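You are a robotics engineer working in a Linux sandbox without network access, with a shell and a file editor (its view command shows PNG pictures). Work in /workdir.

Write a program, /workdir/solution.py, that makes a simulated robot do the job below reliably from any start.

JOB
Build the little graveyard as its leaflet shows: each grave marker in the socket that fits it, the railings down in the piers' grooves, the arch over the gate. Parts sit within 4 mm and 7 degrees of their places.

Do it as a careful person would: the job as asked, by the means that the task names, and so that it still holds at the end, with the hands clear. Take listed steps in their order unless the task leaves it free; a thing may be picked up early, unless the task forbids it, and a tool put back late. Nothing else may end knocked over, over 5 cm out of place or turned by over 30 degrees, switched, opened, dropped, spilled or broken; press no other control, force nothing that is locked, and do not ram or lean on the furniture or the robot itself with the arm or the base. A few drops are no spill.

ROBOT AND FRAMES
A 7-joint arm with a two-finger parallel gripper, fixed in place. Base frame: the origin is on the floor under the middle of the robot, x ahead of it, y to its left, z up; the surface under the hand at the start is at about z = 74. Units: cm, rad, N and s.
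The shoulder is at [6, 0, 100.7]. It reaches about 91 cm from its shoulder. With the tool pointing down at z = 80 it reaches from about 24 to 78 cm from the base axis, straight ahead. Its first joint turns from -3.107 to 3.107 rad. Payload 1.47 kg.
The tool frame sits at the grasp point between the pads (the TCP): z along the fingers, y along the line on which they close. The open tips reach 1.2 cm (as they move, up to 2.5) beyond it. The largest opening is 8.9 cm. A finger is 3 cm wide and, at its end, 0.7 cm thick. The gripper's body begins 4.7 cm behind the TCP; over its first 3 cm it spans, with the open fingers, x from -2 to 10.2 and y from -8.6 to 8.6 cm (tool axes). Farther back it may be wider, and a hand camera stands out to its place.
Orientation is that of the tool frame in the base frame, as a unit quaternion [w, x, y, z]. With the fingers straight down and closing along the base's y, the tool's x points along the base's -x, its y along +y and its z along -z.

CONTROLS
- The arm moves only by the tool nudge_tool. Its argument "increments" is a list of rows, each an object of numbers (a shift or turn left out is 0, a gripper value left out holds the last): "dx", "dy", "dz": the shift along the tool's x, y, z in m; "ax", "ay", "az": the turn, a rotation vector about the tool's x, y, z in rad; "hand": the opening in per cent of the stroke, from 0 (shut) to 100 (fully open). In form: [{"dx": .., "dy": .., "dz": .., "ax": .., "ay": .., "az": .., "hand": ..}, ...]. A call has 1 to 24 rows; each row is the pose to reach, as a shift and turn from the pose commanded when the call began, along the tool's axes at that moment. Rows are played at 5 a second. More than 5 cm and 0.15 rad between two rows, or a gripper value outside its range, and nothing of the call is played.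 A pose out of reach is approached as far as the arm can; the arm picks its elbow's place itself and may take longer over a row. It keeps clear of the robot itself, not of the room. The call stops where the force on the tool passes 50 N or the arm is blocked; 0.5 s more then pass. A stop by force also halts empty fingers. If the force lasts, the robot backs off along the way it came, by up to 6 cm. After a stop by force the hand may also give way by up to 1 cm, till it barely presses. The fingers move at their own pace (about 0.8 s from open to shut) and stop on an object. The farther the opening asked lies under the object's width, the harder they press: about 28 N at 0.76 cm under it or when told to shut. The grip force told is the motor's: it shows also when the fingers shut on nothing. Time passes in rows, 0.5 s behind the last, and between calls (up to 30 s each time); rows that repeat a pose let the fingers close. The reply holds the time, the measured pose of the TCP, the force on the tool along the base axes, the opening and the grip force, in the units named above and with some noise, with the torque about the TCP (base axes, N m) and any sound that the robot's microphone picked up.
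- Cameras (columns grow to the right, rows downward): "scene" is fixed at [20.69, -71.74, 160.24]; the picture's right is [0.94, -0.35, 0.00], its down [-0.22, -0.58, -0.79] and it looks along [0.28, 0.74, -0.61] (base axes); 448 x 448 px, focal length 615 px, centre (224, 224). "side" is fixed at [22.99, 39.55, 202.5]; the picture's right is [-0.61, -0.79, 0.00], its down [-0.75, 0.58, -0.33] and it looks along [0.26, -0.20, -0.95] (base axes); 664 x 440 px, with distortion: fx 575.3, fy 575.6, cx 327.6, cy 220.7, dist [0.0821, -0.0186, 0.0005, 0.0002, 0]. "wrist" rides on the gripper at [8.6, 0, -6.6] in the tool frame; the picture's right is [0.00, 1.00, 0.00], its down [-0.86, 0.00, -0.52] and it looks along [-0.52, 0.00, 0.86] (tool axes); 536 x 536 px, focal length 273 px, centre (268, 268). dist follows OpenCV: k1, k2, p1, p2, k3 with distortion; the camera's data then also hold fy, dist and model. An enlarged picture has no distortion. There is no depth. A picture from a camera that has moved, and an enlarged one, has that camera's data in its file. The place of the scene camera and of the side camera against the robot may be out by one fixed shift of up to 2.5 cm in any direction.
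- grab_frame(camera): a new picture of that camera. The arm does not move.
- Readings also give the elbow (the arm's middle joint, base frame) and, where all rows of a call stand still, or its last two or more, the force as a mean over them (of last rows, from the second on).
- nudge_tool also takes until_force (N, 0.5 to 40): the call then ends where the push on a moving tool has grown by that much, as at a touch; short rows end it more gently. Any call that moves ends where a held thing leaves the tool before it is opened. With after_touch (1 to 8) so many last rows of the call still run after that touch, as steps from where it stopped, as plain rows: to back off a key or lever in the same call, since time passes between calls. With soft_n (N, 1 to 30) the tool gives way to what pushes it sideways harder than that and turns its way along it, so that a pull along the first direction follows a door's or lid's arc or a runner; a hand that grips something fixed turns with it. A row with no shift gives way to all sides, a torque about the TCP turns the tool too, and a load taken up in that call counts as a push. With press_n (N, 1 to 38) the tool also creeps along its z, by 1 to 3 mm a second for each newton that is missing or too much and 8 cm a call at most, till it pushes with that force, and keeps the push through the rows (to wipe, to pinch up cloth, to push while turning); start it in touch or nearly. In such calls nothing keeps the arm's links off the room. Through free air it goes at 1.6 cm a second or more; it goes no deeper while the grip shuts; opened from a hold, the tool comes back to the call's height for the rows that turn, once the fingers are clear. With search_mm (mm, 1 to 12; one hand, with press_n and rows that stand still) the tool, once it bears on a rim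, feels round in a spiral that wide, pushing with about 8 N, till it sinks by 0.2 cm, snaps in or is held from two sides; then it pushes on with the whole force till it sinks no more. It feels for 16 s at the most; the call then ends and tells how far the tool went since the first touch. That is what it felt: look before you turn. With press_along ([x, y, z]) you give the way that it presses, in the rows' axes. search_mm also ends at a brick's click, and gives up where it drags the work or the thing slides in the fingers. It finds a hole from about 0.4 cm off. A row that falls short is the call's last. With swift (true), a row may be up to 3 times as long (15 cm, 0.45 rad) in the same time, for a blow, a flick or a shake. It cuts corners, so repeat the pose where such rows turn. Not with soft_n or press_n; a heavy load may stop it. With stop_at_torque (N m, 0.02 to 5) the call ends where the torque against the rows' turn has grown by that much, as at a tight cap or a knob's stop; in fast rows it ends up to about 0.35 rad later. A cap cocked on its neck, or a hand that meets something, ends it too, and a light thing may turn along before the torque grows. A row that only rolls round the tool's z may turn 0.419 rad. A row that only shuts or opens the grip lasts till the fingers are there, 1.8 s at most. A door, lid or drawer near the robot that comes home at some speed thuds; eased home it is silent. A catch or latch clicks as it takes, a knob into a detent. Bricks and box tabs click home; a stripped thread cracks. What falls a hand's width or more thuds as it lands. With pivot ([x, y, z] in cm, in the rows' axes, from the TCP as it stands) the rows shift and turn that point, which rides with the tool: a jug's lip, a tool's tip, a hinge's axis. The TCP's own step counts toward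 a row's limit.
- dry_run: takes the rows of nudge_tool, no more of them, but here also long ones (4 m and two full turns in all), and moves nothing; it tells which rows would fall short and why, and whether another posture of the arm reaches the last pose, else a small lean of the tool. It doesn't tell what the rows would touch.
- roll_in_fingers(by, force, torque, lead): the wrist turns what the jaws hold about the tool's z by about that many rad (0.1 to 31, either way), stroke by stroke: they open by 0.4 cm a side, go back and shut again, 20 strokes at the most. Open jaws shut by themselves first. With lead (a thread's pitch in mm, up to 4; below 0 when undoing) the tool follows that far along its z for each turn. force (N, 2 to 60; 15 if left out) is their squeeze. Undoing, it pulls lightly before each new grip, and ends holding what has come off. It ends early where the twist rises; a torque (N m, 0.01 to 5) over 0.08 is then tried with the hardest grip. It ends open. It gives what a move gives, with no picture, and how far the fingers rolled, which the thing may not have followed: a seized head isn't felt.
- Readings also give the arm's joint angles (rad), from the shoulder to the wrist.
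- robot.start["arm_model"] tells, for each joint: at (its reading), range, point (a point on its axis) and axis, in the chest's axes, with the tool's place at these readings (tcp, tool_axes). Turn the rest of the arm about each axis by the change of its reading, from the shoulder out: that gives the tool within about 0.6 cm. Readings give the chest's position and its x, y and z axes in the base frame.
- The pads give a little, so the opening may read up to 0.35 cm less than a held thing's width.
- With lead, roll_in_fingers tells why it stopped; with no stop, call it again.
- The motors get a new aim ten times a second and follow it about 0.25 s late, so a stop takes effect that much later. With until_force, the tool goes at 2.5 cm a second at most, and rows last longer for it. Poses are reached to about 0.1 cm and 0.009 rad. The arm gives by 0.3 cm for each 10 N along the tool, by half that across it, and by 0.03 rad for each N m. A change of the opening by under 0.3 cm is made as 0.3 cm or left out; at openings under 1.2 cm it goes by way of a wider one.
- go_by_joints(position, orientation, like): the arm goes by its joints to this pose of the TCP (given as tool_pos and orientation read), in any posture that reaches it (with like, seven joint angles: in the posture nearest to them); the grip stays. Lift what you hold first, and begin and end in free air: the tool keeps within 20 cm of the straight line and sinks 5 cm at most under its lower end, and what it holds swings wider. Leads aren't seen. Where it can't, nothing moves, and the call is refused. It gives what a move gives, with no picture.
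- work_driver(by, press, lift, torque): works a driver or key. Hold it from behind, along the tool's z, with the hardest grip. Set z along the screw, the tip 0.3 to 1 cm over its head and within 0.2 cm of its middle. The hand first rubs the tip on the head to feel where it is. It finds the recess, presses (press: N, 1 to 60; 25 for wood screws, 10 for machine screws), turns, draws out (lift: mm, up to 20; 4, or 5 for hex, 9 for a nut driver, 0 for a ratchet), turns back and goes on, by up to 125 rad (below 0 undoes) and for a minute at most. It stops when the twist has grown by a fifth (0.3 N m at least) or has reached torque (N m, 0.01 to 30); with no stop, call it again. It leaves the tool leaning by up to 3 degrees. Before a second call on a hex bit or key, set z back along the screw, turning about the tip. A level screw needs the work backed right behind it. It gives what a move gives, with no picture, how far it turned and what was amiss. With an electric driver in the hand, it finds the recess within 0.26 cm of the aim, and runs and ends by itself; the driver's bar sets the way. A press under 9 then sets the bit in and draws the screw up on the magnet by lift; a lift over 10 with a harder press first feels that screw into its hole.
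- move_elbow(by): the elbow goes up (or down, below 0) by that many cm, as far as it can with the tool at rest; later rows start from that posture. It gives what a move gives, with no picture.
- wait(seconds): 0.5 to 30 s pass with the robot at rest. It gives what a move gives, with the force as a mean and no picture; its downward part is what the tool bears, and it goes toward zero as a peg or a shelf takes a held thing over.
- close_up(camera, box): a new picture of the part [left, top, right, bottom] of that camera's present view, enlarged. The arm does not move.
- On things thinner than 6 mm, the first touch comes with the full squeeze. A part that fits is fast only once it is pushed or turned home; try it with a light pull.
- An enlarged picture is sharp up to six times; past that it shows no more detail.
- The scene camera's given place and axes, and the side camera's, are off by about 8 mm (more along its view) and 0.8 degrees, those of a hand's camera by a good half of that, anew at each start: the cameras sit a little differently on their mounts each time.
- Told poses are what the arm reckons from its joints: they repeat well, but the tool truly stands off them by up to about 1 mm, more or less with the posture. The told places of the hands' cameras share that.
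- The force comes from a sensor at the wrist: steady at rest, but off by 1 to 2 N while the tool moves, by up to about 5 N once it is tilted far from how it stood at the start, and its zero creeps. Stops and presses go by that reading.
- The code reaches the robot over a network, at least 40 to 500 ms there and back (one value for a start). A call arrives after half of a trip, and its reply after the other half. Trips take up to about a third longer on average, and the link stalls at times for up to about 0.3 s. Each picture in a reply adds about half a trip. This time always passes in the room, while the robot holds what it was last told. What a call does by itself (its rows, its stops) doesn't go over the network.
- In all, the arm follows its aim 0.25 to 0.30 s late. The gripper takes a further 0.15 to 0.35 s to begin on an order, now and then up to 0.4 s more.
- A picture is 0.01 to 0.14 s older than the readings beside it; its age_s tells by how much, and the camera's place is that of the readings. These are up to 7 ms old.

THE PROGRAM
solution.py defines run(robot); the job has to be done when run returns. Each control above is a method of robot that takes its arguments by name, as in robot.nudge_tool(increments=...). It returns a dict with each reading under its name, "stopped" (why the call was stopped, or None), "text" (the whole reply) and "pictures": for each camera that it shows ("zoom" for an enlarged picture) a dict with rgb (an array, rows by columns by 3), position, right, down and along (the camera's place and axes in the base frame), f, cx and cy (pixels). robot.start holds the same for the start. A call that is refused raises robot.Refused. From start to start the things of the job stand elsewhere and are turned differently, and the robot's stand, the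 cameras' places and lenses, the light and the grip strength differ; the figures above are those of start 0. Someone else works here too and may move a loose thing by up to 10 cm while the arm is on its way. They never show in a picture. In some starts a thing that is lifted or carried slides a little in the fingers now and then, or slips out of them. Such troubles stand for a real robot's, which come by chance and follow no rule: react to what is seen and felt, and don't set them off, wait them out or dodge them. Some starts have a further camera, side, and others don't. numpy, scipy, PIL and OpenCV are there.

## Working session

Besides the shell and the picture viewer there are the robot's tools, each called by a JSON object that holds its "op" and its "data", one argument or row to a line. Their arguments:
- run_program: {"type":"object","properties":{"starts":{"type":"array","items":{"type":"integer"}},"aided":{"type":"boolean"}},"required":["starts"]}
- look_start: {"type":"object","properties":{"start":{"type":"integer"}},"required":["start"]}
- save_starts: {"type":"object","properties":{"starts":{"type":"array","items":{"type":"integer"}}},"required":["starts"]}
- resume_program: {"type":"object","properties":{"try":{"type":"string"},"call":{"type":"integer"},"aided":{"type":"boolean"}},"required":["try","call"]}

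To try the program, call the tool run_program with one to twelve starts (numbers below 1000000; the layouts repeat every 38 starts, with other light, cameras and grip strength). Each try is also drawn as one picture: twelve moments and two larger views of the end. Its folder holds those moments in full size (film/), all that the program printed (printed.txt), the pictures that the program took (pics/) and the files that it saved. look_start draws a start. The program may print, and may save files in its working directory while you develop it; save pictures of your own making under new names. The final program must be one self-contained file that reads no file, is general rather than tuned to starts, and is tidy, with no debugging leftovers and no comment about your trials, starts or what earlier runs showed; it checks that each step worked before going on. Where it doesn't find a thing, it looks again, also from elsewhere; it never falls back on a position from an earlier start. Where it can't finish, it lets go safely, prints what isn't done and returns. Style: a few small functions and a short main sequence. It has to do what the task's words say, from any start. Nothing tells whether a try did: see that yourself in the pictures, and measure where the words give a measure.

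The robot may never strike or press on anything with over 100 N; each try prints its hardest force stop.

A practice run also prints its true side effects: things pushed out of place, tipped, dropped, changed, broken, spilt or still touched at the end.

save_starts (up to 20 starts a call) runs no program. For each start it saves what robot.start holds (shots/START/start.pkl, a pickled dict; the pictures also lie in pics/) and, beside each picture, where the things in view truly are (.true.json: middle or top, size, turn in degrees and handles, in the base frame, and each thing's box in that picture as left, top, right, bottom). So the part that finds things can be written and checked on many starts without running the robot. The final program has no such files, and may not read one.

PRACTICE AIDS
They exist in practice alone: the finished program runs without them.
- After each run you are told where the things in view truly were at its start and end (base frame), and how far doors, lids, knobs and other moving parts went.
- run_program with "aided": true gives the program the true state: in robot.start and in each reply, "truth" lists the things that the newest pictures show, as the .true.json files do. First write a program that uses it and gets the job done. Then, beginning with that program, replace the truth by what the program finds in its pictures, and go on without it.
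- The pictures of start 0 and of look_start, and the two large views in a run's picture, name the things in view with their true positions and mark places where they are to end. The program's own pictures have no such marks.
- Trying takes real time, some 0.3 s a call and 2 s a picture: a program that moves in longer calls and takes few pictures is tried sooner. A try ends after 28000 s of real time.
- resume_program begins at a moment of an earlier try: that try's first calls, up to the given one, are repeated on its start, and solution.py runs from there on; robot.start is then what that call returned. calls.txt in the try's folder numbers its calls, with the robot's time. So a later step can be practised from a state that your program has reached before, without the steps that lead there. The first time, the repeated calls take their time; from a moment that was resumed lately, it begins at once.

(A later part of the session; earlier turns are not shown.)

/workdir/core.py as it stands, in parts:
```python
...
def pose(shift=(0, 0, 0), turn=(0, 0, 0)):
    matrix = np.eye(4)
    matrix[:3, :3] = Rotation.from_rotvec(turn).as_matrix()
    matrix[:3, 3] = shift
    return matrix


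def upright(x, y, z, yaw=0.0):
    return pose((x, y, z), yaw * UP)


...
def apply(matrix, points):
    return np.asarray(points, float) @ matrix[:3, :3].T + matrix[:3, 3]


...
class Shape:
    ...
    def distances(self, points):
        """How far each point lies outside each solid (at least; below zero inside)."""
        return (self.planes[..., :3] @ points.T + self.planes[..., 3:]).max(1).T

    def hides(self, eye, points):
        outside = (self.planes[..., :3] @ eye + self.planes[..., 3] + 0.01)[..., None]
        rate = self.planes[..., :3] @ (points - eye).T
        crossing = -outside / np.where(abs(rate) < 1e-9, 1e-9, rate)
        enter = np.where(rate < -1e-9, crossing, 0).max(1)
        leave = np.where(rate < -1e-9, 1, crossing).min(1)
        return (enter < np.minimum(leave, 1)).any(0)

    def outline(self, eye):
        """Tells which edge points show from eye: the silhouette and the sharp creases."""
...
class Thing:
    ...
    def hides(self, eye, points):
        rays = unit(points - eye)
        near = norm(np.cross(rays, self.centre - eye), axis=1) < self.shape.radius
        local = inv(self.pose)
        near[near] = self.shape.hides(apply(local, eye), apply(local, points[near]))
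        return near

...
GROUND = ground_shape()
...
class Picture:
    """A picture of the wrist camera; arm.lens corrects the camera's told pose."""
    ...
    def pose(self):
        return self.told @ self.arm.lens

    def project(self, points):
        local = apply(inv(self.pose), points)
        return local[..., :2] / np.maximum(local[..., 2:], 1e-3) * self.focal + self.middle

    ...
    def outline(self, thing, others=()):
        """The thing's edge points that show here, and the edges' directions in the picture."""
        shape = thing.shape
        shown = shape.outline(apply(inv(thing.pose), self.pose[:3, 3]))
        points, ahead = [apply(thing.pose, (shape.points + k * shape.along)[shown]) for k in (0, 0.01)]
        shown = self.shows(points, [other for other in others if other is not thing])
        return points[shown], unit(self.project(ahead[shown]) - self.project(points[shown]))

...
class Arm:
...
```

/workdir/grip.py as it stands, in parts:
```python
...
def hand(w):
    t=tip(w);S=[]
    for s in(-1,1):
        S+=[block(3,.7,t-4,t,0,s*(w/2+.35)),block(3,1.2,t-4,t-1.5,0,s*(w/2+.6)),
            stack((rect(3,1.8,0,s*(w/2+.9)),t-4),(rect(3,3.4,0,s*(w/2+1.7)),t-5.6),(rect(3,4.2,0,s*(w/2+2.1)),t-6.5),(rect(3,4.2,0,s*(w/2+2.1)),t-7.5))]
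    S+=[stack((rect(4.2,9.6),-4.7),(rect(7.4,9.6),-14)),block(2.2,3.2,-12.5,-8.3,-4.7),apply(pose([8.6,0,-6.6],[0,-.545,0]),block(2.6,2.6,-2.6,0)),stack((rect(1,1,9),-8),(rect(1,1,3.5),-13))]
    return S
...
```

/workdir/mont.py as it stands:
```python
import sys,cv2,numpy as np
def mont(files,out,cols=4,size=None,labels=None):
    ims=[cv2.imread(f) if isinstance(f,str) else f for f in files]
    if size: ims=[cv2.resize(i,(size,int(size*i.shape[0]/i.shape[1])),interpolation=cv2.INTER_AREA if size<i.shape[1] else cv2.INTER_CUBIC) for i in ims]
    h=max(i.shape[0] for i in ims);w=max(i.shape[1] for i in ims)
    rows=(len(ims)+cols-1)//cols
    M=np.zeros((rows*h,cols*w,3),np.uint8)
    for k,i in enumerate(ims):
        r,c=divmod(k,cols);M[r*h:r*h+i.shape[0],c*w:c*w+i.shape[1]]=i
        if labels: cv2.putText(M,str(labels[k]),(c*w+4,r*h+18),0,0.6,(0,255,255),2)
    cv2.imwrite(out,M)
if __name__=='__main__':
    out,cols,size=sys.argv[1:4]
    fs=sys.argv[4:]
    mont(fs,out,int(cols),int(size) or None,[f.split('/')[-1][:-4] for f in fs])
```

```bash
cd /workdir && ls && cat build.sh && wc -l src/* && cat src/a_geometry.py src/b_kit.py
```

```text
base.py
build.sh
cal0.npy
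cal0.py
core.py
fix.py
geo.py
grip.py
meas.py
mont.py
off.txt
pics
runs
shots
solution.py
src
start0
t1.py
tab.py
tab.txt
v
#!/bin/bash
# usage: build.sh [tail files]   -> solution.py ; core.py is always the clean program
cd /workdir; cat src/[a-z]_*.py > core.py; cat core.py "$@" > solution.py
  163 src/a_geometry.py
  133 src/b_kit.py
   72 src/c_hand.py
  148 src/d_picture.py
   79 src/e_arm.py
  595 total
"""Builds the little graveyard in the order of its leaflet.

Every part is known as a set of convex solids. The wrist camera finds the parts by colour and
outline, and measures them by laying their edges onto those in enlarged pictures. Grasps are
chosen for reach and clearance, and each part is aimed by sight and pushed home by feel.
Lengths are in cm, and a pose is a 4 x 4 matrix.
"""
from dataclasses import dataclass
from functools import lru_cache
from itertools import product

import cv2
import numpy as np
from numpy.linalg import inv, norm
from scipy.spatial import ConvexHull
from scipy.spatial.transform import Rotation


class Trouble(Exception):
    """A step did not work out."""


# ---------------------------------------------------------------- geometry

UP = np.array([0.0, 0.0, 1.0])


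def pose(shift=(0, 0, 0), turn=(0, 0, 0)):
    matrix = np.eye(4)
    matrix[:3, :3] = Rotation.from_rotvec(turn).as_matrix()
    matrix[:3, 3] = shift
    return matrix


def upright(x, y, z, yaw=0.0):
    return pose((x, y, z), yaw * UP)


def raised(matrix, height):
    return pose(height * UP) @ matrix


def turn_of(matrix):
    return Rotation.from_matrix(matrix[:3, :3]).as_rotvec()


def apply(matrix, points):
    return np.asarray(points, float) @ matrix[:3, :3].T + matrix[:3, 3]


def unit(vectors):
    return vectors / np.maximum(norm(vectors, axis=-1, keepdims=True), 1e-9)


def rect(width, depth, x=0.0, y=0.0):
    return np.array([(-1, -1), (1, -1), (1, 1), (-1, 1)]) * (width / 2, depth / 2) + (x, y)


def polygon(radius, corners, x=0.0, y=0.0):
    angles = np.arange(corners) * 2 * np.pi / corners
    return np.c_[x + radius * np.cos(angles), y + radius * np.sin(angles)]


def stack(*levels):
    """The corners of a solid, from pairs of an outline and its height."""
    return np.vstack([np.c_[outline, np.full(len(outline), z)] for outline, z in levels])


def block(width, depth, bottom, top, x=0.0, y=0.0, bevel=0.0):
    outline = rect(width, depth, x, y)
    cap = rect(width - 2 * bevel, depth - 2 * bevel, x, y)
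    return stack((outline, bottom), (outline, top - bevel), (cap, top))


def slab(profile, thickness):
    return np.array([(x, side * thickness / 2, z) for x, z in profile for side in (-1, 1)])


def hull_edges(hull):
    """Yields both ends of each edge of a convex solid and the normals of its two faces."""
    normals = hull.equations[:, :3]
    for face, neighbours in enumerate(hull.neighbors):
        for other in neighbours[neighbours > face]:
            if normals[face] @ normals[other] < 0.9995:
                ends = np.intersect1d(hull.simplices[face], hull.simplices[other])
                yield *hull.points[ends], normals[face], normals[other]


class Shape:
    """Convex solids with points along their edges; marks are outlines drawn at z = 0."""

    def __init__(self, solids, marks=(), step=0.2):
        hulls = [ConvexHull(solid) for solid in solids]
        faces = [np.unique(hull.equations.round(5), axis=0) for hull in hulls]
        self.planes = np.array([np.resize(f, (max(map(len, faces)), 4)) for f in faces])
        self.corners = np.vstack(solids)
        self.centre = (self.corners.min(0) + self.corners.max(0)) / 2
        self.radius = norm(self.corners - self.centre, axis=1).max()
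        edges = [edge for hull in hulls for edge in hull_edges(hull)]
        for mark in marks:
            ends = stack((mark, 0))
            edges += [(a, b, UP, -UP) for a, b in zip(ends, np.roll(ends, 1, 0))]
        samples = []
        for a, b, first, second in edges:
            count = max(1, round(norm(b - a) / step))
            samples += [(a + (b - a) * (i + 0.5) / count, unit(b - a), first, second)
                        for i in range(count)]
        samples = np.array(samples)
        touching = (self.distances(samples[:, 0]) < 0.02).sum(1)
        self.points, self.along, *self.normals = samples[touching <= 1].transpose(1, 0, 2)

    def distances(self, points):
        """How far each point lies outside each solid (at least; below zero inside)."""
        return (self.planes[..., :3] @ points.T + self.planes[..., 3:]).max(1).T

    def hides(self, eye, points):
        outside = (self.planes[..., :3] @ eye + self.planes[..., 3] + 0.01)[..., None]
        rate = self.planes[..., :3] @ (points - eye).T
        crossing = -outside / np.where(abs(rate) < 1e-9, 1e-9, rate)
        enter = np.where(rate < -1e-9, crossing, 0).max(1)
        leave = np.where(rate < -1e-9, 1, crossing).min(1)
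        return (enter < np.minimum(leave, 1)).any(0)

    def outline(self, eye):
        """Tells which edge points show from eye: the silhouette and the sharp creases."""
        first, second = [(normal * unit(eye - self.points)).sum(1) for normal in self.normals]
        sharp = (self.normals[0] * self.normals[1]).sum(1) < 0.6
        shown = ((first > 0) != (second > 0)) | (sharp & (np.minimum(first, second) > 0.1))
        shown[shown] = ~self.hides(eye, self.points[shown])
        return shown


@dataclass(eq=False)
class Thing:
    shape: Shape
    pose: np.ndarray

    @property
    def centre(self):
        return apply(self.pose, self.shape.centre)

    @property
    def corners(self):
        return apply(self.pose, self.shape.corners)

    def hides(self, eye, points):
        rays = unit(points - eye)
        near = norm(np.cross(rays, self.centre - eye), axis=1) < self.shape.radius
        local = inv(self.pose)
        near[near] = self.shape.hides(apply(local, eye), apply(local, points[near]))
        return near

    def gap(self, other):
        """The clearance between two things, counted up to 1 cm."""
        least = 1.0
        for a, b in ((self, other), (other, self)):
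            points = apply(inv(b.pose) @ a.pose, a.shape.points)
            low, high = b.shape.corners.min(0) - 1, b.shape.corners.max(0) + 1
            near = points[((points > low) & (points < high)).all(1)]
            least = b.shape.distances(near).min(initial=least)
        return least


# ---------------------------------------------------------------- the kit
# A part's origin lies where it rests once it is built in, with x along its broad side.
# The ground's origin is the middle of its top, with x along the fence and y toward the graves.

PEG = 1.6
BOARD_TOP, TABLE_TOP = -2.2, -3.1
FENCE_Y, GRAVE_Y = -5.2, 4.2
SIDES = (-1, 1)


def peg(outline, length=PEG):
    tip = outline - 0.14 * unit(outline - outline.mean(0))
    return stack((tip, -length), (outline, 0.1 - length), (outline, 0))


def cross_shape():
    return Shape([peg(rect(1.5, 1.1)), block(2.2, 1.6, 0, 0.75, bevel=0.15),
                  block(1.2, 1.0, 0.7, 6.6), block(4.0, 0.9, 4.1, 5.1)])


def obelisk_shape():
    plinth = [(1.5, 0), (1.5, 1.13), (1.3, 1.3)]
    shaft = [(1.12, 1.2), (0.8, 7.05), (0.05, 8.2)]
    return Shape([peg(polygon(0.9, 6))]
                 + [stack(*[(polygon(r, 6), z) for r, z in part]) for part in (plinth, shaft)])


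def headstone_shape():
    top = polygon(1.8, 20, 0, 3.4)[:11]
    return Shape([peg(rect(2.6, 0.9)), slab([(-1.8, 0), (1.8, 0), *top], 1.2)])


def pier_shape(height, top):
    cheeks = [block(2.0, 0.71, 0, height, 0, side * 0.645, bevel=0.12) for side in SIDES]
    return Shape([peg(rect(1.2, 1.2)), block(0.9, 0.8, 0, height - 0.05), top, *cheeks])


def ball(radius, z):
    angles = np.linspace(-1.3, 1.3, 6)
    return stack(*[(polygon(radius * np.cos(a), 10), z + radius * np.sin(a)) for a in angles])


def fence_solids(width, bars, rails):
    low, high = rails
    solids = [block(0.6, 0.5, 0, high + 1.55, side * (width / 2 - 0.3), bevel=0.1)
              for side in SIDES]
    solids += [block(width - 0.6, 0.46, z, z + 0.36) for z in rails]
    for x in bars:
        head = rect(0.5, 0.46, x)
        solids += [block(0.26, 0.46, low + 0.1, high + 1.0, x),
                   stack((head, high + 0.95), (head, high + 1.65), (rect(0.1, 0.1, x), high + 1.88))]
    return solids


def gate_shape():
    pegs = [peg(polygon(0.24, 8, side * 2.05), 1.4) for side in SIDES]
    return Shape(fence_solids(4.7, (-1.025, 0, 1.025), (0.2, 4.6)) + pegs)


def arch_shape():
    rings = [polygon(radius, 18)[:10] * (1, 0.85) + (0, 1.3) for radius in (2.8, 4.4)]
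    stones = [slab(np.vstack([ring[i:i + 2] for ring in rings]), 1.4) for i in range(9)]
    feet = [block(2.0, 2.0, 0, 1.3, side * 3.6, bevel=0.12) for side in SIDES]
    wing = np.array([(0, 4.9), (0.8, 5.05), (1.3, 5.3), (1.5, 5.75), (1.3, 6.25), (0.8, 6.4), (0, 5.7)])
    return Shape(stones + feet + [slab(wing * (side, 1), 0.4) for side in SIDES])


def ground_shape():
    sockets = [rect(1.25, 1.25, side * x, FENCE_Y) for x in (3.6, 11.2) for side in SIDES]
    sockets += [polygon(0.28, 8, side * 2.05, FENCE_Y) for side in SIDES]
    sockets += [rect(2.65, 0.95, -7.8, GRAVE_Y), polygon(0.93, 6, 0, GRAVE_Y),
                rect(1.55, 1.15, 7.8, GRAVE_Y)]
    mounds = [rect(2.6, 4.2, side * 7.8, 0.4) for side in SIDES]
    return Shape([block(26, 16, BOARD_TOP, 0)], sockets + mounds, step=0.3)


@dataclass(eq=False)
class Kind:
    name: str
    shape: Shape
    symmetry: int   # so many turns about z look the same
    places: list    # where it is built in: x, y, z on the ground
    holders: list   # where the board has a holder for it: x, y, yaw
    entries: list   # the heights above its place at which it meets a guide
    grips: list     # the fingers' closing direction, the width there, and the point x, y, z

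    @property
    def foot(self):
        return -self.shape.corners[:, 2].min()


ACROSS, LENGTHWISE = np.pi / 2, 0.0
CROSS = Kind("cross", cross_shape(), 2, [(7.8, GRAVE_Y, 0)], [(22.5, -4.5, 0)], [PEG],
             [(ACROSS, 1.0, (0, 0, 4.7)), (LENGTHWISE, 4.0, (0, 0, 4.6))])
OBELISK = Kind("obelisk", obelisk_shape(), 6, [(0, GRAVE_Y, 0)], [(-19.5, 4.5, np.pi / 6)], [PEG],
               [(ACROSS + k * np.pi / 3, 1.7, (0, 0, 5.0)) for k in range(3)])
HEADSTONE = Kind("headstone", headstone_shape(), 2, [(-7.8, GRAVE_Y, 0)], [(27.5, 4.0, ACROSS)], [PEG],
                 [(ACROSS, 1.2, (0, 0, 3.4)), (LENGTHWISE, 3.6, (0, 0, 2.8))])
TALL_PIER = Kind("tall pier", pier_shape(8.5, block(0.8, 0.8, 8.4, 9.3, bevel=0.15)), 2,
                 [(side * 3.6, FENCE_Y, 0) for side in SIDES], [(-28.5, 5, ACROSS), (18.5, 4.5, 0)], [PEG],
                 [(ACROSS, 2.0, (0, 0, 6.8)), (LENGTHWISE, 2.0, (0, 0, 6.8))])
SHORT_PIER = Kind("short pier", pier_shape(5.8, ball(0.48, 6.2)), 2,
                  [(side * 11.2, FENCE_Y, 0) for side in SIDES], [(-28, -4, ACROSS), (-20.5, -4.5, 0)], [PEG],
                  [(ACROSS, 2.0, (0, 0, 4.3)), (LENGTHWISE, 2.0, (0, 0, 4.3))])
RAILING = Kind("railing", Shape(fence_solids(6.5, np.arange(-2, 3) * 0.98, (0.3, 3.6))), 2,
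               [(side * 7.4, FENCE_Y, 0) for side in SIDES], [(-21.5, 13.5, 0), (-9.5, 13.5, 0)], [8.5, 5.8],
               [(ACROSS, 0.5, (x, 0, 3.9)) for x in (0, -0.6, 0.6)])
GATE = Kind("gate", gate_shape(), 2, [(0, FENCE_Y, 0)], [(1.5, 13.5, 0)], [8.8, 1.4],
            [(ACROSS, 0.5, (0, 0, 4.9))])
ARCH = Kind("arch", arch_shape(), 2, [(0, FENCE_Y, 8.5)], [], [0.8],
            [(ACROSS, 1.4, (x, 0, z)) for x, z in ((0, 4.4), (-1.4, 4.2), (1.4, 4.2))])
STEPS = [(CROSS, OBELISK, HEADSTONE), (TALL_PIER,), (SHORT_PIER,), (RAILING,), (GATE,), (ARCH,)]
KINDS = [kind for step in STEPS for kind in step]


def holder_solid(kind, x, y, yaw):
    foot = kind.shape.corners[kind.shape.corners[:, 2] < 0.5 - kind.foot]
    width, depth, _ = np.ptp(foot, axis=0) + 1.1
    return apply(upright(x, y, BOARD_TOP, yaw), block(width, depth, 0, 1.2))


GROUND = ground_shape()
BOARD = Shape([block(66, 30, TABLE_TOP, BOARD_TOP, 0, 6)]
              + [holder_solid(kind, *holder) for kind in KINDS for holder in kind.holders], step=0.5)
LEAFLET = Shape([stack((rect(42, 19.5, 0, 33), TABLE_TOP), (rect(42, 5, 0, 40.3), 23.7))], step=0.5)


@dataclass(eq=False)
class Part(Thing):
    kind: Kind
    built: bool = False
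```

```bash
cd /workdir && cat src/c_hand.py src/d_picture.py src/e_arm.py t1.py
```

```text
# ---------------------------------------------------------------- the hand and its reach

STROKE = 8.9
SHOULDER = np.array([6.0, 0.0, 100.7])
DOWN = pose(turn=(0, np.pi, 0))


def tip_reach(opening):
    """How far the fingertips reach beyond the TCP."""
    return np.sqrt(5.5 ** 2 - (opening / 2 - 0.9) ** 2) - 3.0


@lru_cache(None)
def hand_shape(opening):
    solids = [stack((rect(4.4, 9.8), -4.7), (rect(7.6, 9.8), -14)), block(8, 8, -26, -14),
              block(2.4, 3.4, -12.8, -8.2, -4.7), block(3.8, 2.8, -10, -6.7, 9.2)]
    tip = tip_reach(opening)
    for side in SIDES:
        def layer(thickness, back):
            return rect(3.0, thickness, 0, side * (opening + thickness) / 2), tip - back
        solids += [stack(layer(0.7, 0), layer(0.7, 4)), stack(layer(1.2, 1.6), layer(1.2, 4)),
                   stack(layer(1.8, 3.9), layer(4.2, 6.4), layer(4.2, 8))]
    return Shape(solids, step=0.4)


def hand_at(tool, opening):
    return Thing(hand_shape(round(opening, 1)), tool)


def bearing(point):
    return np.arctan2(point[1] - SHOULDER[1], point[0] - SHOULDER[0])


def tool_pose(point, lean=(0, 0, 0), roll=0.0):
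    """A tool pose by its lean from straight down and its roll, which is about the last joint's angle."""
    return pose(point, lean) @ pose(turn=(bearing(point) - roll - np.pi) * UP) @ DOWN


def lean_and_roll(tool):
    lean = unit(np.cross(-UP, tool[:3, 2])) * np.arccos(np.clip(-tool[2, 2], -1, 1))
    x, y, _ = apply(pose(turn=-lean), tool[:3, 0])
    return lean, (bearing(tool[:3, 3]) - np.arctan2(y, x) + np.pi) % (2 * np.pi) - np.pi


def spare_reach(tool):
    """By how much the arm could still stretch at this pose."""
    wrist = tool[:3, 3] - 24.7 * tool[:3, 2] - SHOULDER
    axial = wrist @ tool[:3, 2]
    return 64.9 - np.hypot(axial, norm(wrist - axial * tool[:3, 2]) - 7.6)


def reachable(tool):
    return spare_reach(tool) > 0.7 and abs(lean_and_roll(tool)[1]) < 2.75


def overhead(tool, height):
    """The pose at that height above tool, drawn toward the shoulder as far as the reach asks."""
    tool = raised(tool, max(0.0, height - tool[2, 3]))
    while spare_reach(tool) < 1.5:
        tool = pose(0.5 * unit((SHOULDER - tool[:3, 3]) * (1, 1, 0))) @ tool
    return tool


def path(start, goal, step):
    """Poses on the straight way to goal, turning the way round that the wrist allows."""
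    ends = [np.r_[tool[:3, 3], np.hstack(lean_and_roll(tool))] for tool in (start, goal)]
    way = ends[1] - ends[0]
    turn = norm(way[3:6]) + abs(way[6]) + norm(way[:2]) / 25
    count = int(max(norm(way[:3]) / step, turn / 0.13)) + 1
    return [tool_pose(at[:3], at[3:6], at[6]) for at in np.linspace(*ends, count + 1)[1:]]


# ---------------------------------------------------------------- pictures

def camera_pose(data):
    axes = Rotation.from_matrix(np.c_[data["right"], data["down"], data["along"]])
    return pose(data["position"], axes.as_rotvec())


def sample(image, pixels, how=cv2.INTER_LINEAR):
    """The image's values at rows by columns of pixel positions."""
    return cv2.remap(image, pixels.astype(np.float32), None, how)


class Picture:
    """A picture of the wrist camera; arm.lens corrects the camera's told pose."""

    def __init__(self, data, arm):
        self.arm, self.told, self.focal = arm, camera_pose(data), data["f"]
        self.middle = np.array([data["cx"], data["cy"]]) - 0.5
        self.tool = self.told @ inv(arm.mount)
        self.hand = hand_at(self.tool, arm.opening)
        self.rgb = cv2.GaussianBlur(data["rgb"].astype(np.float32), (0, 0), 0.8)
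        tone = (self.rgb / self.rgb.mean()) ** 0.7
        dx, dy = [cv2.Sobel(tone, -1, i, 1 - i, scale=1 / 8) for i in (1, 0)]
        self.slopes = np.dstack([(dx * dx - dy * dy).sum(2), 2 * (dx * dy).sum(2)])
        self.grain = np.sqrt(np.median(norm(self.slopes, axis=2)))

    @property
    def pose(self):
        return self.told @ self.arm.lens

    def project(self, points):
        local = apply(inv(self.pose), points)
        return local[..., :2] / np.maximum(local[..., 2:], 1e-3) * self.focal + self.middle

    def rays(self, pixels):
        return np.c_[(pixels - self.middle) / self.focal, np.ones(len(pixels))] @ self.pose[:3, :3].T

    def shows(self, points, others=()):
        """Tells which points lie in the picture and are hidden neither by the hand nor by others."""
        pixels = self.project(points)
        shown = ((pixels > 4) & (pixels < np.array(self.rgb.shape[1::-1]) - 5)).all(1)
        for thing in (self.hand, *others):
            shown[shown] = ~thing.hides(self.pose[:3, 3], points[shown])
        return shown

    def outline(self, thing, others=()):
        """The thing's edge points that show here, and the edges' directions in the picture."""
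        shape = thing.shape
        shown = shape.outline(apply(inv(thing.pose), self.pose[:3, 3]))
        points, ahead = [apply(thing.pose, (shape.points + k * shape.along)[shown]) for k in (0, 0.01)]
        shown = self.shows(points, [other for other in others if other is not thing])
        return points[shown], unit(self.project(ahead[shown]) - self.project(points[shown]))

    def match(self, thing, others, reach):
        """Looks for an edge within reach of each point of the thing's outline.

        Returns the points, the normals of the planes through the camera and the edges found,
        how clear those edges are, and the size of a pixel at each point.
        """
        points, tangents = self.outline(thing, others)
        if not len(points):
            return points, points, np.zeros(0), np.zeros(0)
        pixel = (points - self.pose[:3, 3]) @ self.pose[:3, 2] / self.focal
        span = max(2.0, reach / pixel.mean())
        steps = np.arange(-int(span) - 1, int(span) + 1.1, 0.5)
        pixels, normals = self.project(points), tangents[:, ::-1] * (1, -1)
        slopes = sample(self.slopes, pixels[:, None] + steps[:, None] * normals[:, None], cv2.INTER_CUBIC)
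        strength = np.sqrt(np.maximum((slopes * doubled(normals)[:, None]).sum(2), 0))
        before, middle, after = strength[:, :-2], strength[:, 1:-1], strength[:, 2:]
        merit = np.sqrt(middle) * np.exp(-(steps[1:-1] / span) ** 2) * (middle >= np.maximum(before, after))
        best = np.arange(len(points)), merit.argmax(1)
        bend = np.minimum(before + after - 2 * middle, -1e-9)[best]
        offset = steps[1:-1][best[1]] + np.clip((before - after)[best] / bend / 4, -0.5, 0.5)
        found = pixels + offset[:, None] * normals
        clear = np.clip(middle[best] * (merit[best] > 0) / self.grain / 2 - 0.75, 0, 1)
        return points, unit(np.cross(self.rays(found), self.rays(found + tangents))), clear, pixel


def doubled(normals):
    """Directions at twice their angle, so that an edge and its reverse are the same."""
    x, y = normals[..., 0], normals[..., 1]
    return np.stack([x * x - y * y, 2 * x * y], -1)


def lever_rows(frame, points, planes):
    """How the points' distances from their planes change as frame shifts and turns."""
    return np.c_[planes, np.cross(points - frame[:3, 3], planes)] @ np.kron(np.eye(2), frame[:3, :3])


def fit(thing, pictures, others, spread, reach=0.3, frame=None, lens_spread=(1e-5,) * 6):
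    """Moves the thing, and with lens_spread the camera, till its edges lie on the pictures' edges.

    spread tells how far it may shift along and turn about the axes of frame.
    Returns the share of its outline that was found.
    """
    arm = pictures[0].arm
    frame = pose(thing.centre) if frame is None else frame
    relative, lens = inv(frame) @ thing.pose, arm.lens
    stiffness = np.diag(1 / np.square([*spread, *lens_spread]))
    change = np.zeros(12)
    for span in np.geomspace(reach, 0.05, 7):
        rows, misses, clear, pixel = [], [], [], []
        for picture in pictures:
            points, planes, clearness, size = picture.match(thing, others, span)
            rows += [np.c_[lever_rows(frame, points, planes), -lever_rows(picture.pose, points, planes)]]
            misses += [((points - picture.pose[:3, 3]) * planes).sum(1)]
            clear, pixel = clear + [clearness], pixel + [size]
        rows, misses, clear, pixel = map(np.concatenate, (rows, misses, clear, pixel))
        noise, step = np.maximum(span / 3, 0.6 * pixel), np.zeros(12)
        for _ in range(4):
            weighted = rows.T * clear / (noise ** 2 + (misses + rows @ step) ** 2) / 4
            step = -np.linalg.solve(weighted @ rows + stiffness, weighted @ misses + stiffness @ change)
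        change += step
        thing.pose = frame @ pose(change[:3], change[3:6]) @ relative
        arm.lens = lens @ pose(change[6:9], change[9:])
    return (clear * (abs(misses + rows @ step) < np.maximum(0.04, pixel))).sum() / max(len(clear), 40)


def scan(thing, pictures, others, frame, moves, blur):
    """Gives the thing that one of the moves (poses in frame) which best lays its outline on edges."""
    moves = frame @ moves @ inv(frame)
    scores, count = np.zeros(len(moves)), 0
    for picture in pictures:
        points, tangents = picture.outline(thing, others)
        if len(points) < 10:
            continue
        every = 1 + len(points) // 120
        points, tangents = points[::every], tangents[::every]
        edges = picture.slopes / (norm(picture.slopes, axis=2, keepdims=True) + (4 * picture.grain) ** 2)
        pixels = max(0.5, blur * picture.focal / norm(thing.centre - picture.pose[:3, 3]))
        edges = cv2.GaussianBlur(edges.astype(np.float32), (0, 0), pixels)
        moved = points @ moves[:, :3, :3].transpose(0, 2, 1) + moves[:, None, :3, 3]
        scores -= (sample(edges, picture.project(moved)) * doubled(tangents)).sum((1, 2))
        count += len(points)
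    thing.pose = moves[scores.argmax()] @ thing.pose
    return scores.max() / max(count, 60)


def grid(**spans):
    """All poses made of the given shifts x, y, z and turns a, b, c, each as a limit and a step."""
    axes = [np.arange(-round(spans[k][0] / spans[k][1]), round(spans[k][0] / spans[k][1]) + 1) * spans[k][1]
            if k in spans else [0.0] for k in "xyzabc"]
    moves = np.array(list(product(*axes)))
    matrices = np.tile(np.eye(4), (len(moves), 1, 1))
    matrices[:, :3, :3], matrices[:, :3, 3] = Rotation.from_rotvec(moves[:, 3:]).as_matrix(), moves[:, :3]
    return matrices


# ---------------------------------------------------------------- the arm

class Arm:
    def __init__(self, robot):
        self.robot, self.lens = robot, np.eye(4)
        self.read(robot.start)
        self.mount = inv(self.pose) @ camera_pose(robot.start["pictures"]["wrist"])

    def read(self, reply):
        w, x, y, z = reply["orientation"]
        self.pose = pose(reply["tool_pos"], Rotation.from_quat([x, y, z, w]).as_rotvec())
        self.opening, self.force = max(0.0, reply["width"]), np.array(reply["wrist_force"])
        self.joints = reply["joint angles"]
        return reply

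    def rows(self, poses, **more):
        moves = [inv(self.pose) @ goal for goal in poses]
        return [dict(zip(("dx", "dy", "dz", "ax", "ay", "az"), map(float, (*m[:3, 3] / 100, *turn_of(m)))), **more)
                for m in moves]

    def nudge(self, poses, **options):
        return self.read(self.robot.nudge_tool(increments=self.rows(poses), **options))

    def move(self, *goals, step=3.5):
        """Goes through the goals in free air."""
        poses = [p for a, b in zip((self.pose, *goals), goals) for p in path(a, b, step)]
        poses += poses[-1:] * 2
        for first in range(0, len(poses), 22):
            stopped = self.nudge(poses[first:first + 22])["stopped"]
            if stopped:
                raise Trouble(f"a move was stopped: {stopped}")
        if norm(self.pose[:3, 3] - goals[-1][:3, 3]) > 0.6:
            raise Trouble("a move fell short")

    def settle(self, goal):
        """Goes to a pose close by as exactly as the joints allow."""
        for _ in range(4):
            self.move(goal, step=1.0)
            if norm((self.pose - goal)[:2, 3]) < 0.035:
                return

    def feel(self, goal, force=4.0, step=0.4):
        """Goes toward goal till something pushes back; tells whether it did."""
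        poses = path(self.pose, goal, max(step, norm((goal - self.pose)[:3, 3]) / 22))
        return bool(self.nudge(poses, until_force=force)["stopped"])

    def grip(self, opening):
        hand = float(np.clip(100 * opening / STROKE, 0, 100))
        self.read(self.robot.nudge_tool(increments=self.rows([self.pose] * 4, hand=hand)))

    def unwind(self, goal):
        """Goes to a pose in free air with the elbow straight up."""
        x, y, z, w = map(float, Rotation.from_matrix(goal[:3, :3]).as_quat())
        like = [float(bearing(goal[:3, 3])), 0, 0, 1.9, 0, 1.2, float(lean_and_roll(goal)[1])]
        try:
            self.read(self.robot.go_by_joints(position=goal[:3, 3].tolist(), orientation=[w, x, y, z], like=like))
        except self.robot.Refused:
            pass
        self.move(goal)

    def can_follow(self, *goals):
        poses = [p for a, b in zip((self.pose, *goals), goals) for p in path(a, b, 99)[::-1][::8][::-1]]
        try:
            return "would fall short" not in self.robot.dry_run(increments=self.rows(poses))
        except self.robot.Refused:
            return True

    def look(self, points=None, margin=1.0):
        """A picture of the wrist camera, enlarged to show the points with a margin."""
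        box = [48, 0, 488, 440]
        if points is not None:
            local = apply(inv(self.pose @ self.mount @ self.lens), points)
            pixels = np.clip(local[:, :2] / np.maximum(local[:, 2:], 1) * 273 + 268, 0, 536)
            size = int(np.clip(np.ptp(pixels, axis=0).max() + 2 * margin * 273 / local[:, 2].mean(), 90, 500))
            left, top = np.clip((pixels.min(0) + pixels.max(0) - size) / 2, 0, 536 - size).astype(int).tolist()
            box = [left, top, left + size, top + size]
        return Picture(self.robot.close_up(camera="wrist", box=box)["pictures"]["zoom"], self)


import time;t=time.time()
from core import *
print('import',time.time()-t)
import pickle
from mont import mont
class FakeArm: pass
L=pickle.load(open('runs/006_start0/log.pkl','rb'))
st=pickle.load(open('shots/0/start.pkl','rb'))
class R: start=st
arm=Arm(R)
pics=[Picture(l['pic'],arm) for l in L]
g=Thing(GROUND,upright(55.8,17,77.1,-np.pi/2))
t=time.time()
print(fit(g,pics[:7],[],(1,1,.3,.001,.001,.05),.8,lens_spread=(.5,.5,.5,.01,.01,.01)),time.time()-t,g.pose[:3,3],turn_of(g.pose),arm.lens[:3,3],turn_of(arm.lens))
for k,q,vs in [(SHORT_PIER,[51.3,37.5,74.9,-90],[17,18,19]),(TALL_PIER,[60.3,-1.5,74.9,-90],[32,33,34]),(RAILING,[69.3,26.5,74.9,-90],[20,21,22]),(GATE,[69.3,15.5,74.9,-90],[23,24,25]),(OBELISK,[73.1,14.2,74.9,-176],[26,27,28]),(HEADSTONE,[70.4,-12.2,74.9,-37],[35,36,37]),(CROSS,[39.6,6.1,74,171],[38,39,40]),(ARCH,[73.1,4.4,74.9,-152],[29,30,31])]:
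  for vv in [vs]+[[v] for v in vs]:
    p=Part(k.shape,upright(q[0],q[1],q[2]+.1+k.foot,np.radians(q[3])),k); t=time.time()
    oth=[Thing(BOARD,g.pose)]
    sc=scan(p,[pics[v] for v in vv],oth,pose(p.centre),grid(x=(.6,.1),y=(.6,.1),c=(.1,.05)),.06)
    s=fit(p,[pics[v] for v in vv],oth,(.3,.3,.1,.005,.005,.1),.15)
    print(k.name,len(k.shape.points),vv,round(sc,2),round(s,2),(p.pose[:3,3]-q[:3]-k.foot*UP).round(2),np.degrees(turn_of(p.pose)).round(1),round(time.time()-t,2))
```

View /workdir/start0/pics/000_scene.png

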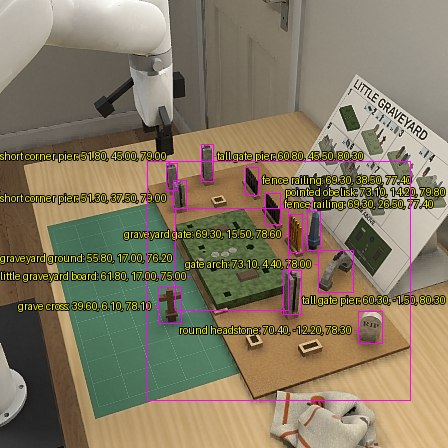

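View /workdir/start0/pics/000_wrist.png

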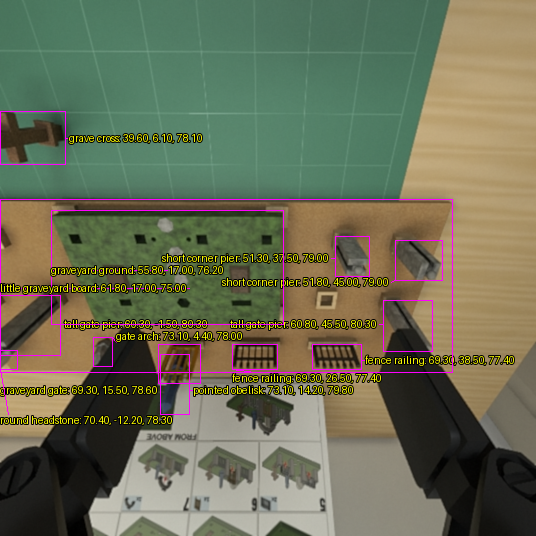

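View /workdir/start0/pics/000_side.png

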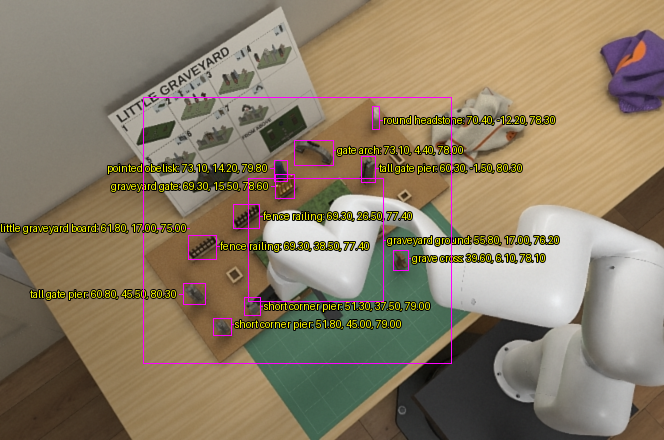

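```bash
cd /workdir && cat mont.py tab.py; head -30 tab.txt; ls v runs runs/006_start0
```

```text
import sys,cv2,numpy as np
def mont(files,out,cols=4,size=None,labels=None):
    ims=[cv2.imread(f) if isinstance(f,str) else f for f in files]
    if size: ims=[cv2.resize(i,(size,int(size*i.shape[0]/i.shape[1])),interpolation=cv2.INTER_AREA if size<i.shape[1] else cv2.INTER_CUBIC) for i in ims]
    h=max(i.shape[0] for i in ims);w=max(i.shape[1] for i in ims)
    rows=(len(ims)+cols-1)//cols
    M=np.zeros((rows*h,cols*w,3),np.uint8)
    for k,i in enumerate(ims):
        r,c=divmod(k,cols);M[r*h:r*h+i.shape[0],c*w:c*w+i.shape[1]]=i
        if labels: cv2.putText(M,str(labels[k]),(c*w+4,r*h+18),0,0.6,(0,255,255),2)
    cv2.imwrite(out,M)
if __name__=='__main__':
    out,cols,size=sys.argv[1:4]
    fs=sys.argv[4:]
    mont(fs,out,int(cols),int(size) or None,[f.split('/')[-1][:-4] for f in fs])
import json,pickle,numpy as np,glob
def truth(s):
    th={}
    for cam in ['scene','wrist','side']:
        try: d=json.load(open(f'/workdir/shots/{s}/pics/000_{cam}.true.json'))
        except Exception as e: continue
        for t in d['things']:
            th[(t['name'],tuple(t.get('centre',[])))]=t
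    return list(th.values())
if __name__=='__main__':
  fixed={}
  for s in range(38):
    th=truth(s)
    st=pickle.load(open(f'shots/{s}/start.pkl','rb'))
    b=[t for t in th if 'ground' in t['name']]
    if not b:
        b=dict([t for t in th if 'graveyard gate' in t['name']][0]); b['centre']=[b['centre'][0]-13.5,b['centre'][1]+1.5,0]
    else: b=b[0]
    print('---',s,'ground',b['centre'],b['yaw'],'tool',st['tool_pos'],st['orientation'],len(st['pictures']), st['chest position'], st['joint angles'])
    a=np.radians(b['yaw']);R=np.array([[np.cos(a),np.sin(a)],[-np.sin(a),np.cos(a)]])
    for t in sorted(th,key=lambda t:t['name']):
        if 'yaw' not in t: print('   ',t); continue
        p=R@(np.array(t['centre'][:2])-b['centre'][:2])
        if t['name'].split()[-1] in ('cross','headstone','obelisk','arch'):
            print(f"   {t['name']:20s} {p[0]:6.1f} {p[1]:6.1f} yaw {(t['yaw']-b['yaw']+180)%360-180:6.0f} abs {t['centre']} size {t['size']} tilt {t['tilt']} z {t['foot_top_z']}")
        else:
            fixed.setdefault((t['name'],round(p[0],1),round(p[1],1),t['yaw']-b['yaw'],tuple(t['size']),tuple(t['foot_top_z'])),[]).append(s)
  for k,v in fixed.items(): print('FIX',k,len(v))
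--- 0 ground [55.8, 17.0, 76.2] -90.0 tool [45.27, 28.33, 100.06] [0.0, -0.001, 1.0, 0.0] 3 [0.0, -0.0, 100.7] [0.578, 0.028, 0.049, 1.911, -0.002, 1.203, -2.517]
   gate arch              12.6   17.3 yaw    -62 abs [73.1, 4.4, 78.0] size [9.2, 2.0, 6.3] tilt 0 z [74.9, 81.2]
   grave cross            10.9  -16.2 yaw    -99 abs [39.6, 6.1, 78.1] size [4.0, 1.6, 8.2] tilt 0 z [74.0, 82.2]
   pointed obelisk         2.8   17.3 yaw    -86 abs [73.1, 14.2, 79.8] size [3.0, 2.6, 9.8] tilt 0 z [74.9, 84.7]
   round headstone        29.2   14.6 yaw     53 abs [70.4, -12.2, 78.3] size [3.6, 1.2, 6.8] tilt 0 z [74.9, 81.7]
--- 1 ground [60.8, -13.0, 76.2] -90.0 tool [42.82, -14.94, 105.27] [0.001, -0.001, 1.0, 0.0] 3 [-0.01, -0.0, 100.69] [-1.791, -0.731, 1.016, 2.042, 0.606, 1.545, 2.21]
   gate arch              10.3   16.8 yaw   -156 abs [77.6, -23.3, 78.0] size [9.2, 2.0, 6.3] tilt 0 z [74.9, 81.2]
   grave cross            14.7  -23.3 yaw     39 abs [37.5, -27.7, 78.1] size [4.0, 1.6, 8.2] tilt 0 z [74.0, 82.2]
   pointed obelisk       -12.1   20.2 yaw    103 abs [81.0, -0.9, 79.8] size [3.0, 2.6, 9.8] tilt 0 z [74.9, 84.7]
   round headstone        23.6    3.1 yaw     63 abs [63.9, -36.6, 78.3] size [3.6, 1.2, 6.8] tilt 0 z [74.9, 81.7]
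--- 2 ground [60.8, -8.0, 76.2] -90.0 tool [37.65, -26.91, 108.44] [0.0, -0.001, 1.0, 0.0] 3 [0.0, 0.01, 100.7] [-0.623, -0.213, -0.072, 1.93, -0.016, 1.424, 2.449]
   gate arch              12.5   11.3 yaw      3 abs [72.1, -20.5, 78.0] size [9.2, 2.0, 6.3] tilt 0 z [74.9, 81.2]
   grave cross            -2.2  -14.5 yaw     89 abs [46.3, -5.8, 78.1] size [4.0, 1.6, 8.2] tilt 0 z [74.0, 82.2]
   pointed obelisk        -1.3   17.8 yaw     91 abs [78.6, -6.7, 79.8] size [3.0, 2.6, 9.8] tilt 0 z [74.9, 84.7]
   round headstone        23.3   11.2 yaw     74 abs [72.0, -31.3, 78.3] size [3.6, 1.2, 6.8] tilt 0 z [74.9, 81.7]
--- 3 ground [60.8, 2.0, 76.2] -90.0 tool [46.24, -22.61, 100.19] [0.0, -0.001, 1.0, 0.0] 3 [0.0, -0.0, 100.71] [-0.508, -0.047, -0.003, 1.995, 0.0, 1.196, 2.627]
   gate arch              19.1   14.7 yaw   -113 abs [75.5, -17.1, 78.0] size [9.2, 2.0, 6.3] tilt 0 z [74.9, 81.2]
   grave cross            24.8    0.3 yaw     47 abs [61.1, -22.8, 79.0] size [4.0, 1.6, 8.2] tilt 0 z [74.9, 83.1]
   pointed obelisk        11.5   11.9 yaw    -61 abs [72.7, -9.5, 79.8] size [3.0, 2.6, 9.8] tilt 0 z [74.9, 84.7]
   round headstone        32.2   10.9 yaw     62 abs [71.7, -30.2, 78.3] size [3.6, 1.2, 6.8] tilt 0 z [74.9, 81.7]
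    {'name': 'tea towel', 'centre': [59.8, -45.3, 76.0], 'corners': [[52.2, -55.2, 75.9], [66.2, -55.7, 74.8], [66.9, -38.4, 75.8], [55.2, -32.0, 74.1]], 'top_z': 81.6, 'own_corners': [[59.1, -58.5, 74.1], [65.8, -47.1, 74.2], [54.1, -34.8, 74.1], [57.1, -53.7, 75.9]], 'lies_open': 0.23, 'box': [461, 404, 573, 445]}
--- 4 ground [55.8, -13.0, 76.2] -90.0 tool [35.51, -25.08, 109.96] [0.0, 0.0, 1.0, 0.0] 3 [0.02, 0.01, 100.69] [-0.677, -0.304, -0.023, 1.97, -0.005, 1.473, 2.443]
   gate arch               9.2   15.5 yaw     64 abs [71.3, -22.2, 78.0] size [9.2, 2.0, 6.3] tilt 0 z [74.9, 81.2]
   grave cross             6.3  -24.4 yaw   -123 abs [31.4, -19.3, 78.1] size [4.0, 1.6, 8.2] tilt 0 z [74.0, 82.2]
   pointed obelisk        -4.5   17.1 yaw    156 abs [72.9, -8.5, 79.8] size [3.0, 2.6, 9.8] tilt 0 z [74.9, 84.7]
   round headstone        23.4    4.4 yaw   -114 abs [60.2, -36.4, 78.3] size [3.6, 1.2, 6.8] tilt 0 z [74.9, 81.7]
--- 5 ground [60.8, -13.0, 76.2] -90.0 tool [45.82, -13.58, 101.04] [0.0, -0.001, 1.0, 0.0] 3 [0.01, -0.01, 100.68] [-0.726, -0.202, 0.367, 2.115, 0.077, 1.215, 2.747]
   gate arch              18.1   18.5 yaw    -26 abs [79.3, -31.1, 78.0] size [9.2, 2.0, 6.3] tilt 0 z [74.9, 81.2]
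   grave cross            17.5  -20.0 yaw     47 abs [40.8, -30.5, 78.1] size [4.0, 1.6, 8.2] tilt 0 z [74.0, 82.2]
   pointed obelisk        -0.7   19.5 yaw    138 abs [80.3, -12.3, 79.8] size [3.0, 2.6, 9.8] tilt 0 z [74.9, 84.7]
runs:
002_start1
004_start0
005_start0
006_start0
007_start0

runs/006_start0:
calls.txt
film
film.png
log.pkl
pics
printed.txt
solution.py

v:
a.png
arch.txt
b.png
c.png
cross.txt
d.png
headstone.txt
obelisk.txt
```

```bash
cd /workdir && cat > t0.py <<'E'
from core import *
import pickle
L=pickle.load(open('runs/006_start0/log.pkl','rb'))
st=pickle.load(open('shots/0/start.pkl','rb'))
class R: start=st
arm=Arm(R)
print(arm.mount.round(3))
p=Picture(L[0]['pic'],arm)
print(p.tool.round(2), p.focal,p.middle)
g=Thing(GROUND,upright(55.8,17,77.1,-np.pi/2))
eye=p.pose[:3,3]
sh=GROUND.outline(apply(inv(g.pose),eye)); print(len(sh),sh.sum())
pts=apply(g.pose,GROUND.points[sh])
print(p.project(pts)[:5])
print(p.hand.hides(eye,pts).sum())
print(p.hand.shape.distances(apply(inv(p.tool),eye)[None]))
E
python t0.py
```

```text
[[-2.00e-03 -8.55e-01 -5.18e-01  8.46e+00]
 [ 1.00e+00 -2.00e-03 -1.00e-03 -4.30e-02]
 [ 0.00e+00 -5.18e-01  8.55e-01 -6.72e+00]
 [ 0.00e+00  0.00e+00  0.00e+00  1.00e+00]]
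[[-1.   -0.   -0.   58.17]
 [-0.    1.   -0.   16.96]
 [ 0.   -0.   -1.   93.55]
 [ 0.    0.    0.    1.  ]] 412.5 [268.3 387.5]
820 512
[[552.22234771  88.72374655]
 [545.67262986  88.72463314]
 [539.12297526  88.72551971]
 [532.57338391  88.72640627]
 [526.02385582  88.72729283]]
512
[[ 5.82697479  7.28       11.96010308 -0.02        6.96010308  6.96010308
   6.96010308  6.96010308  6.96010308  6.96010308]]
```

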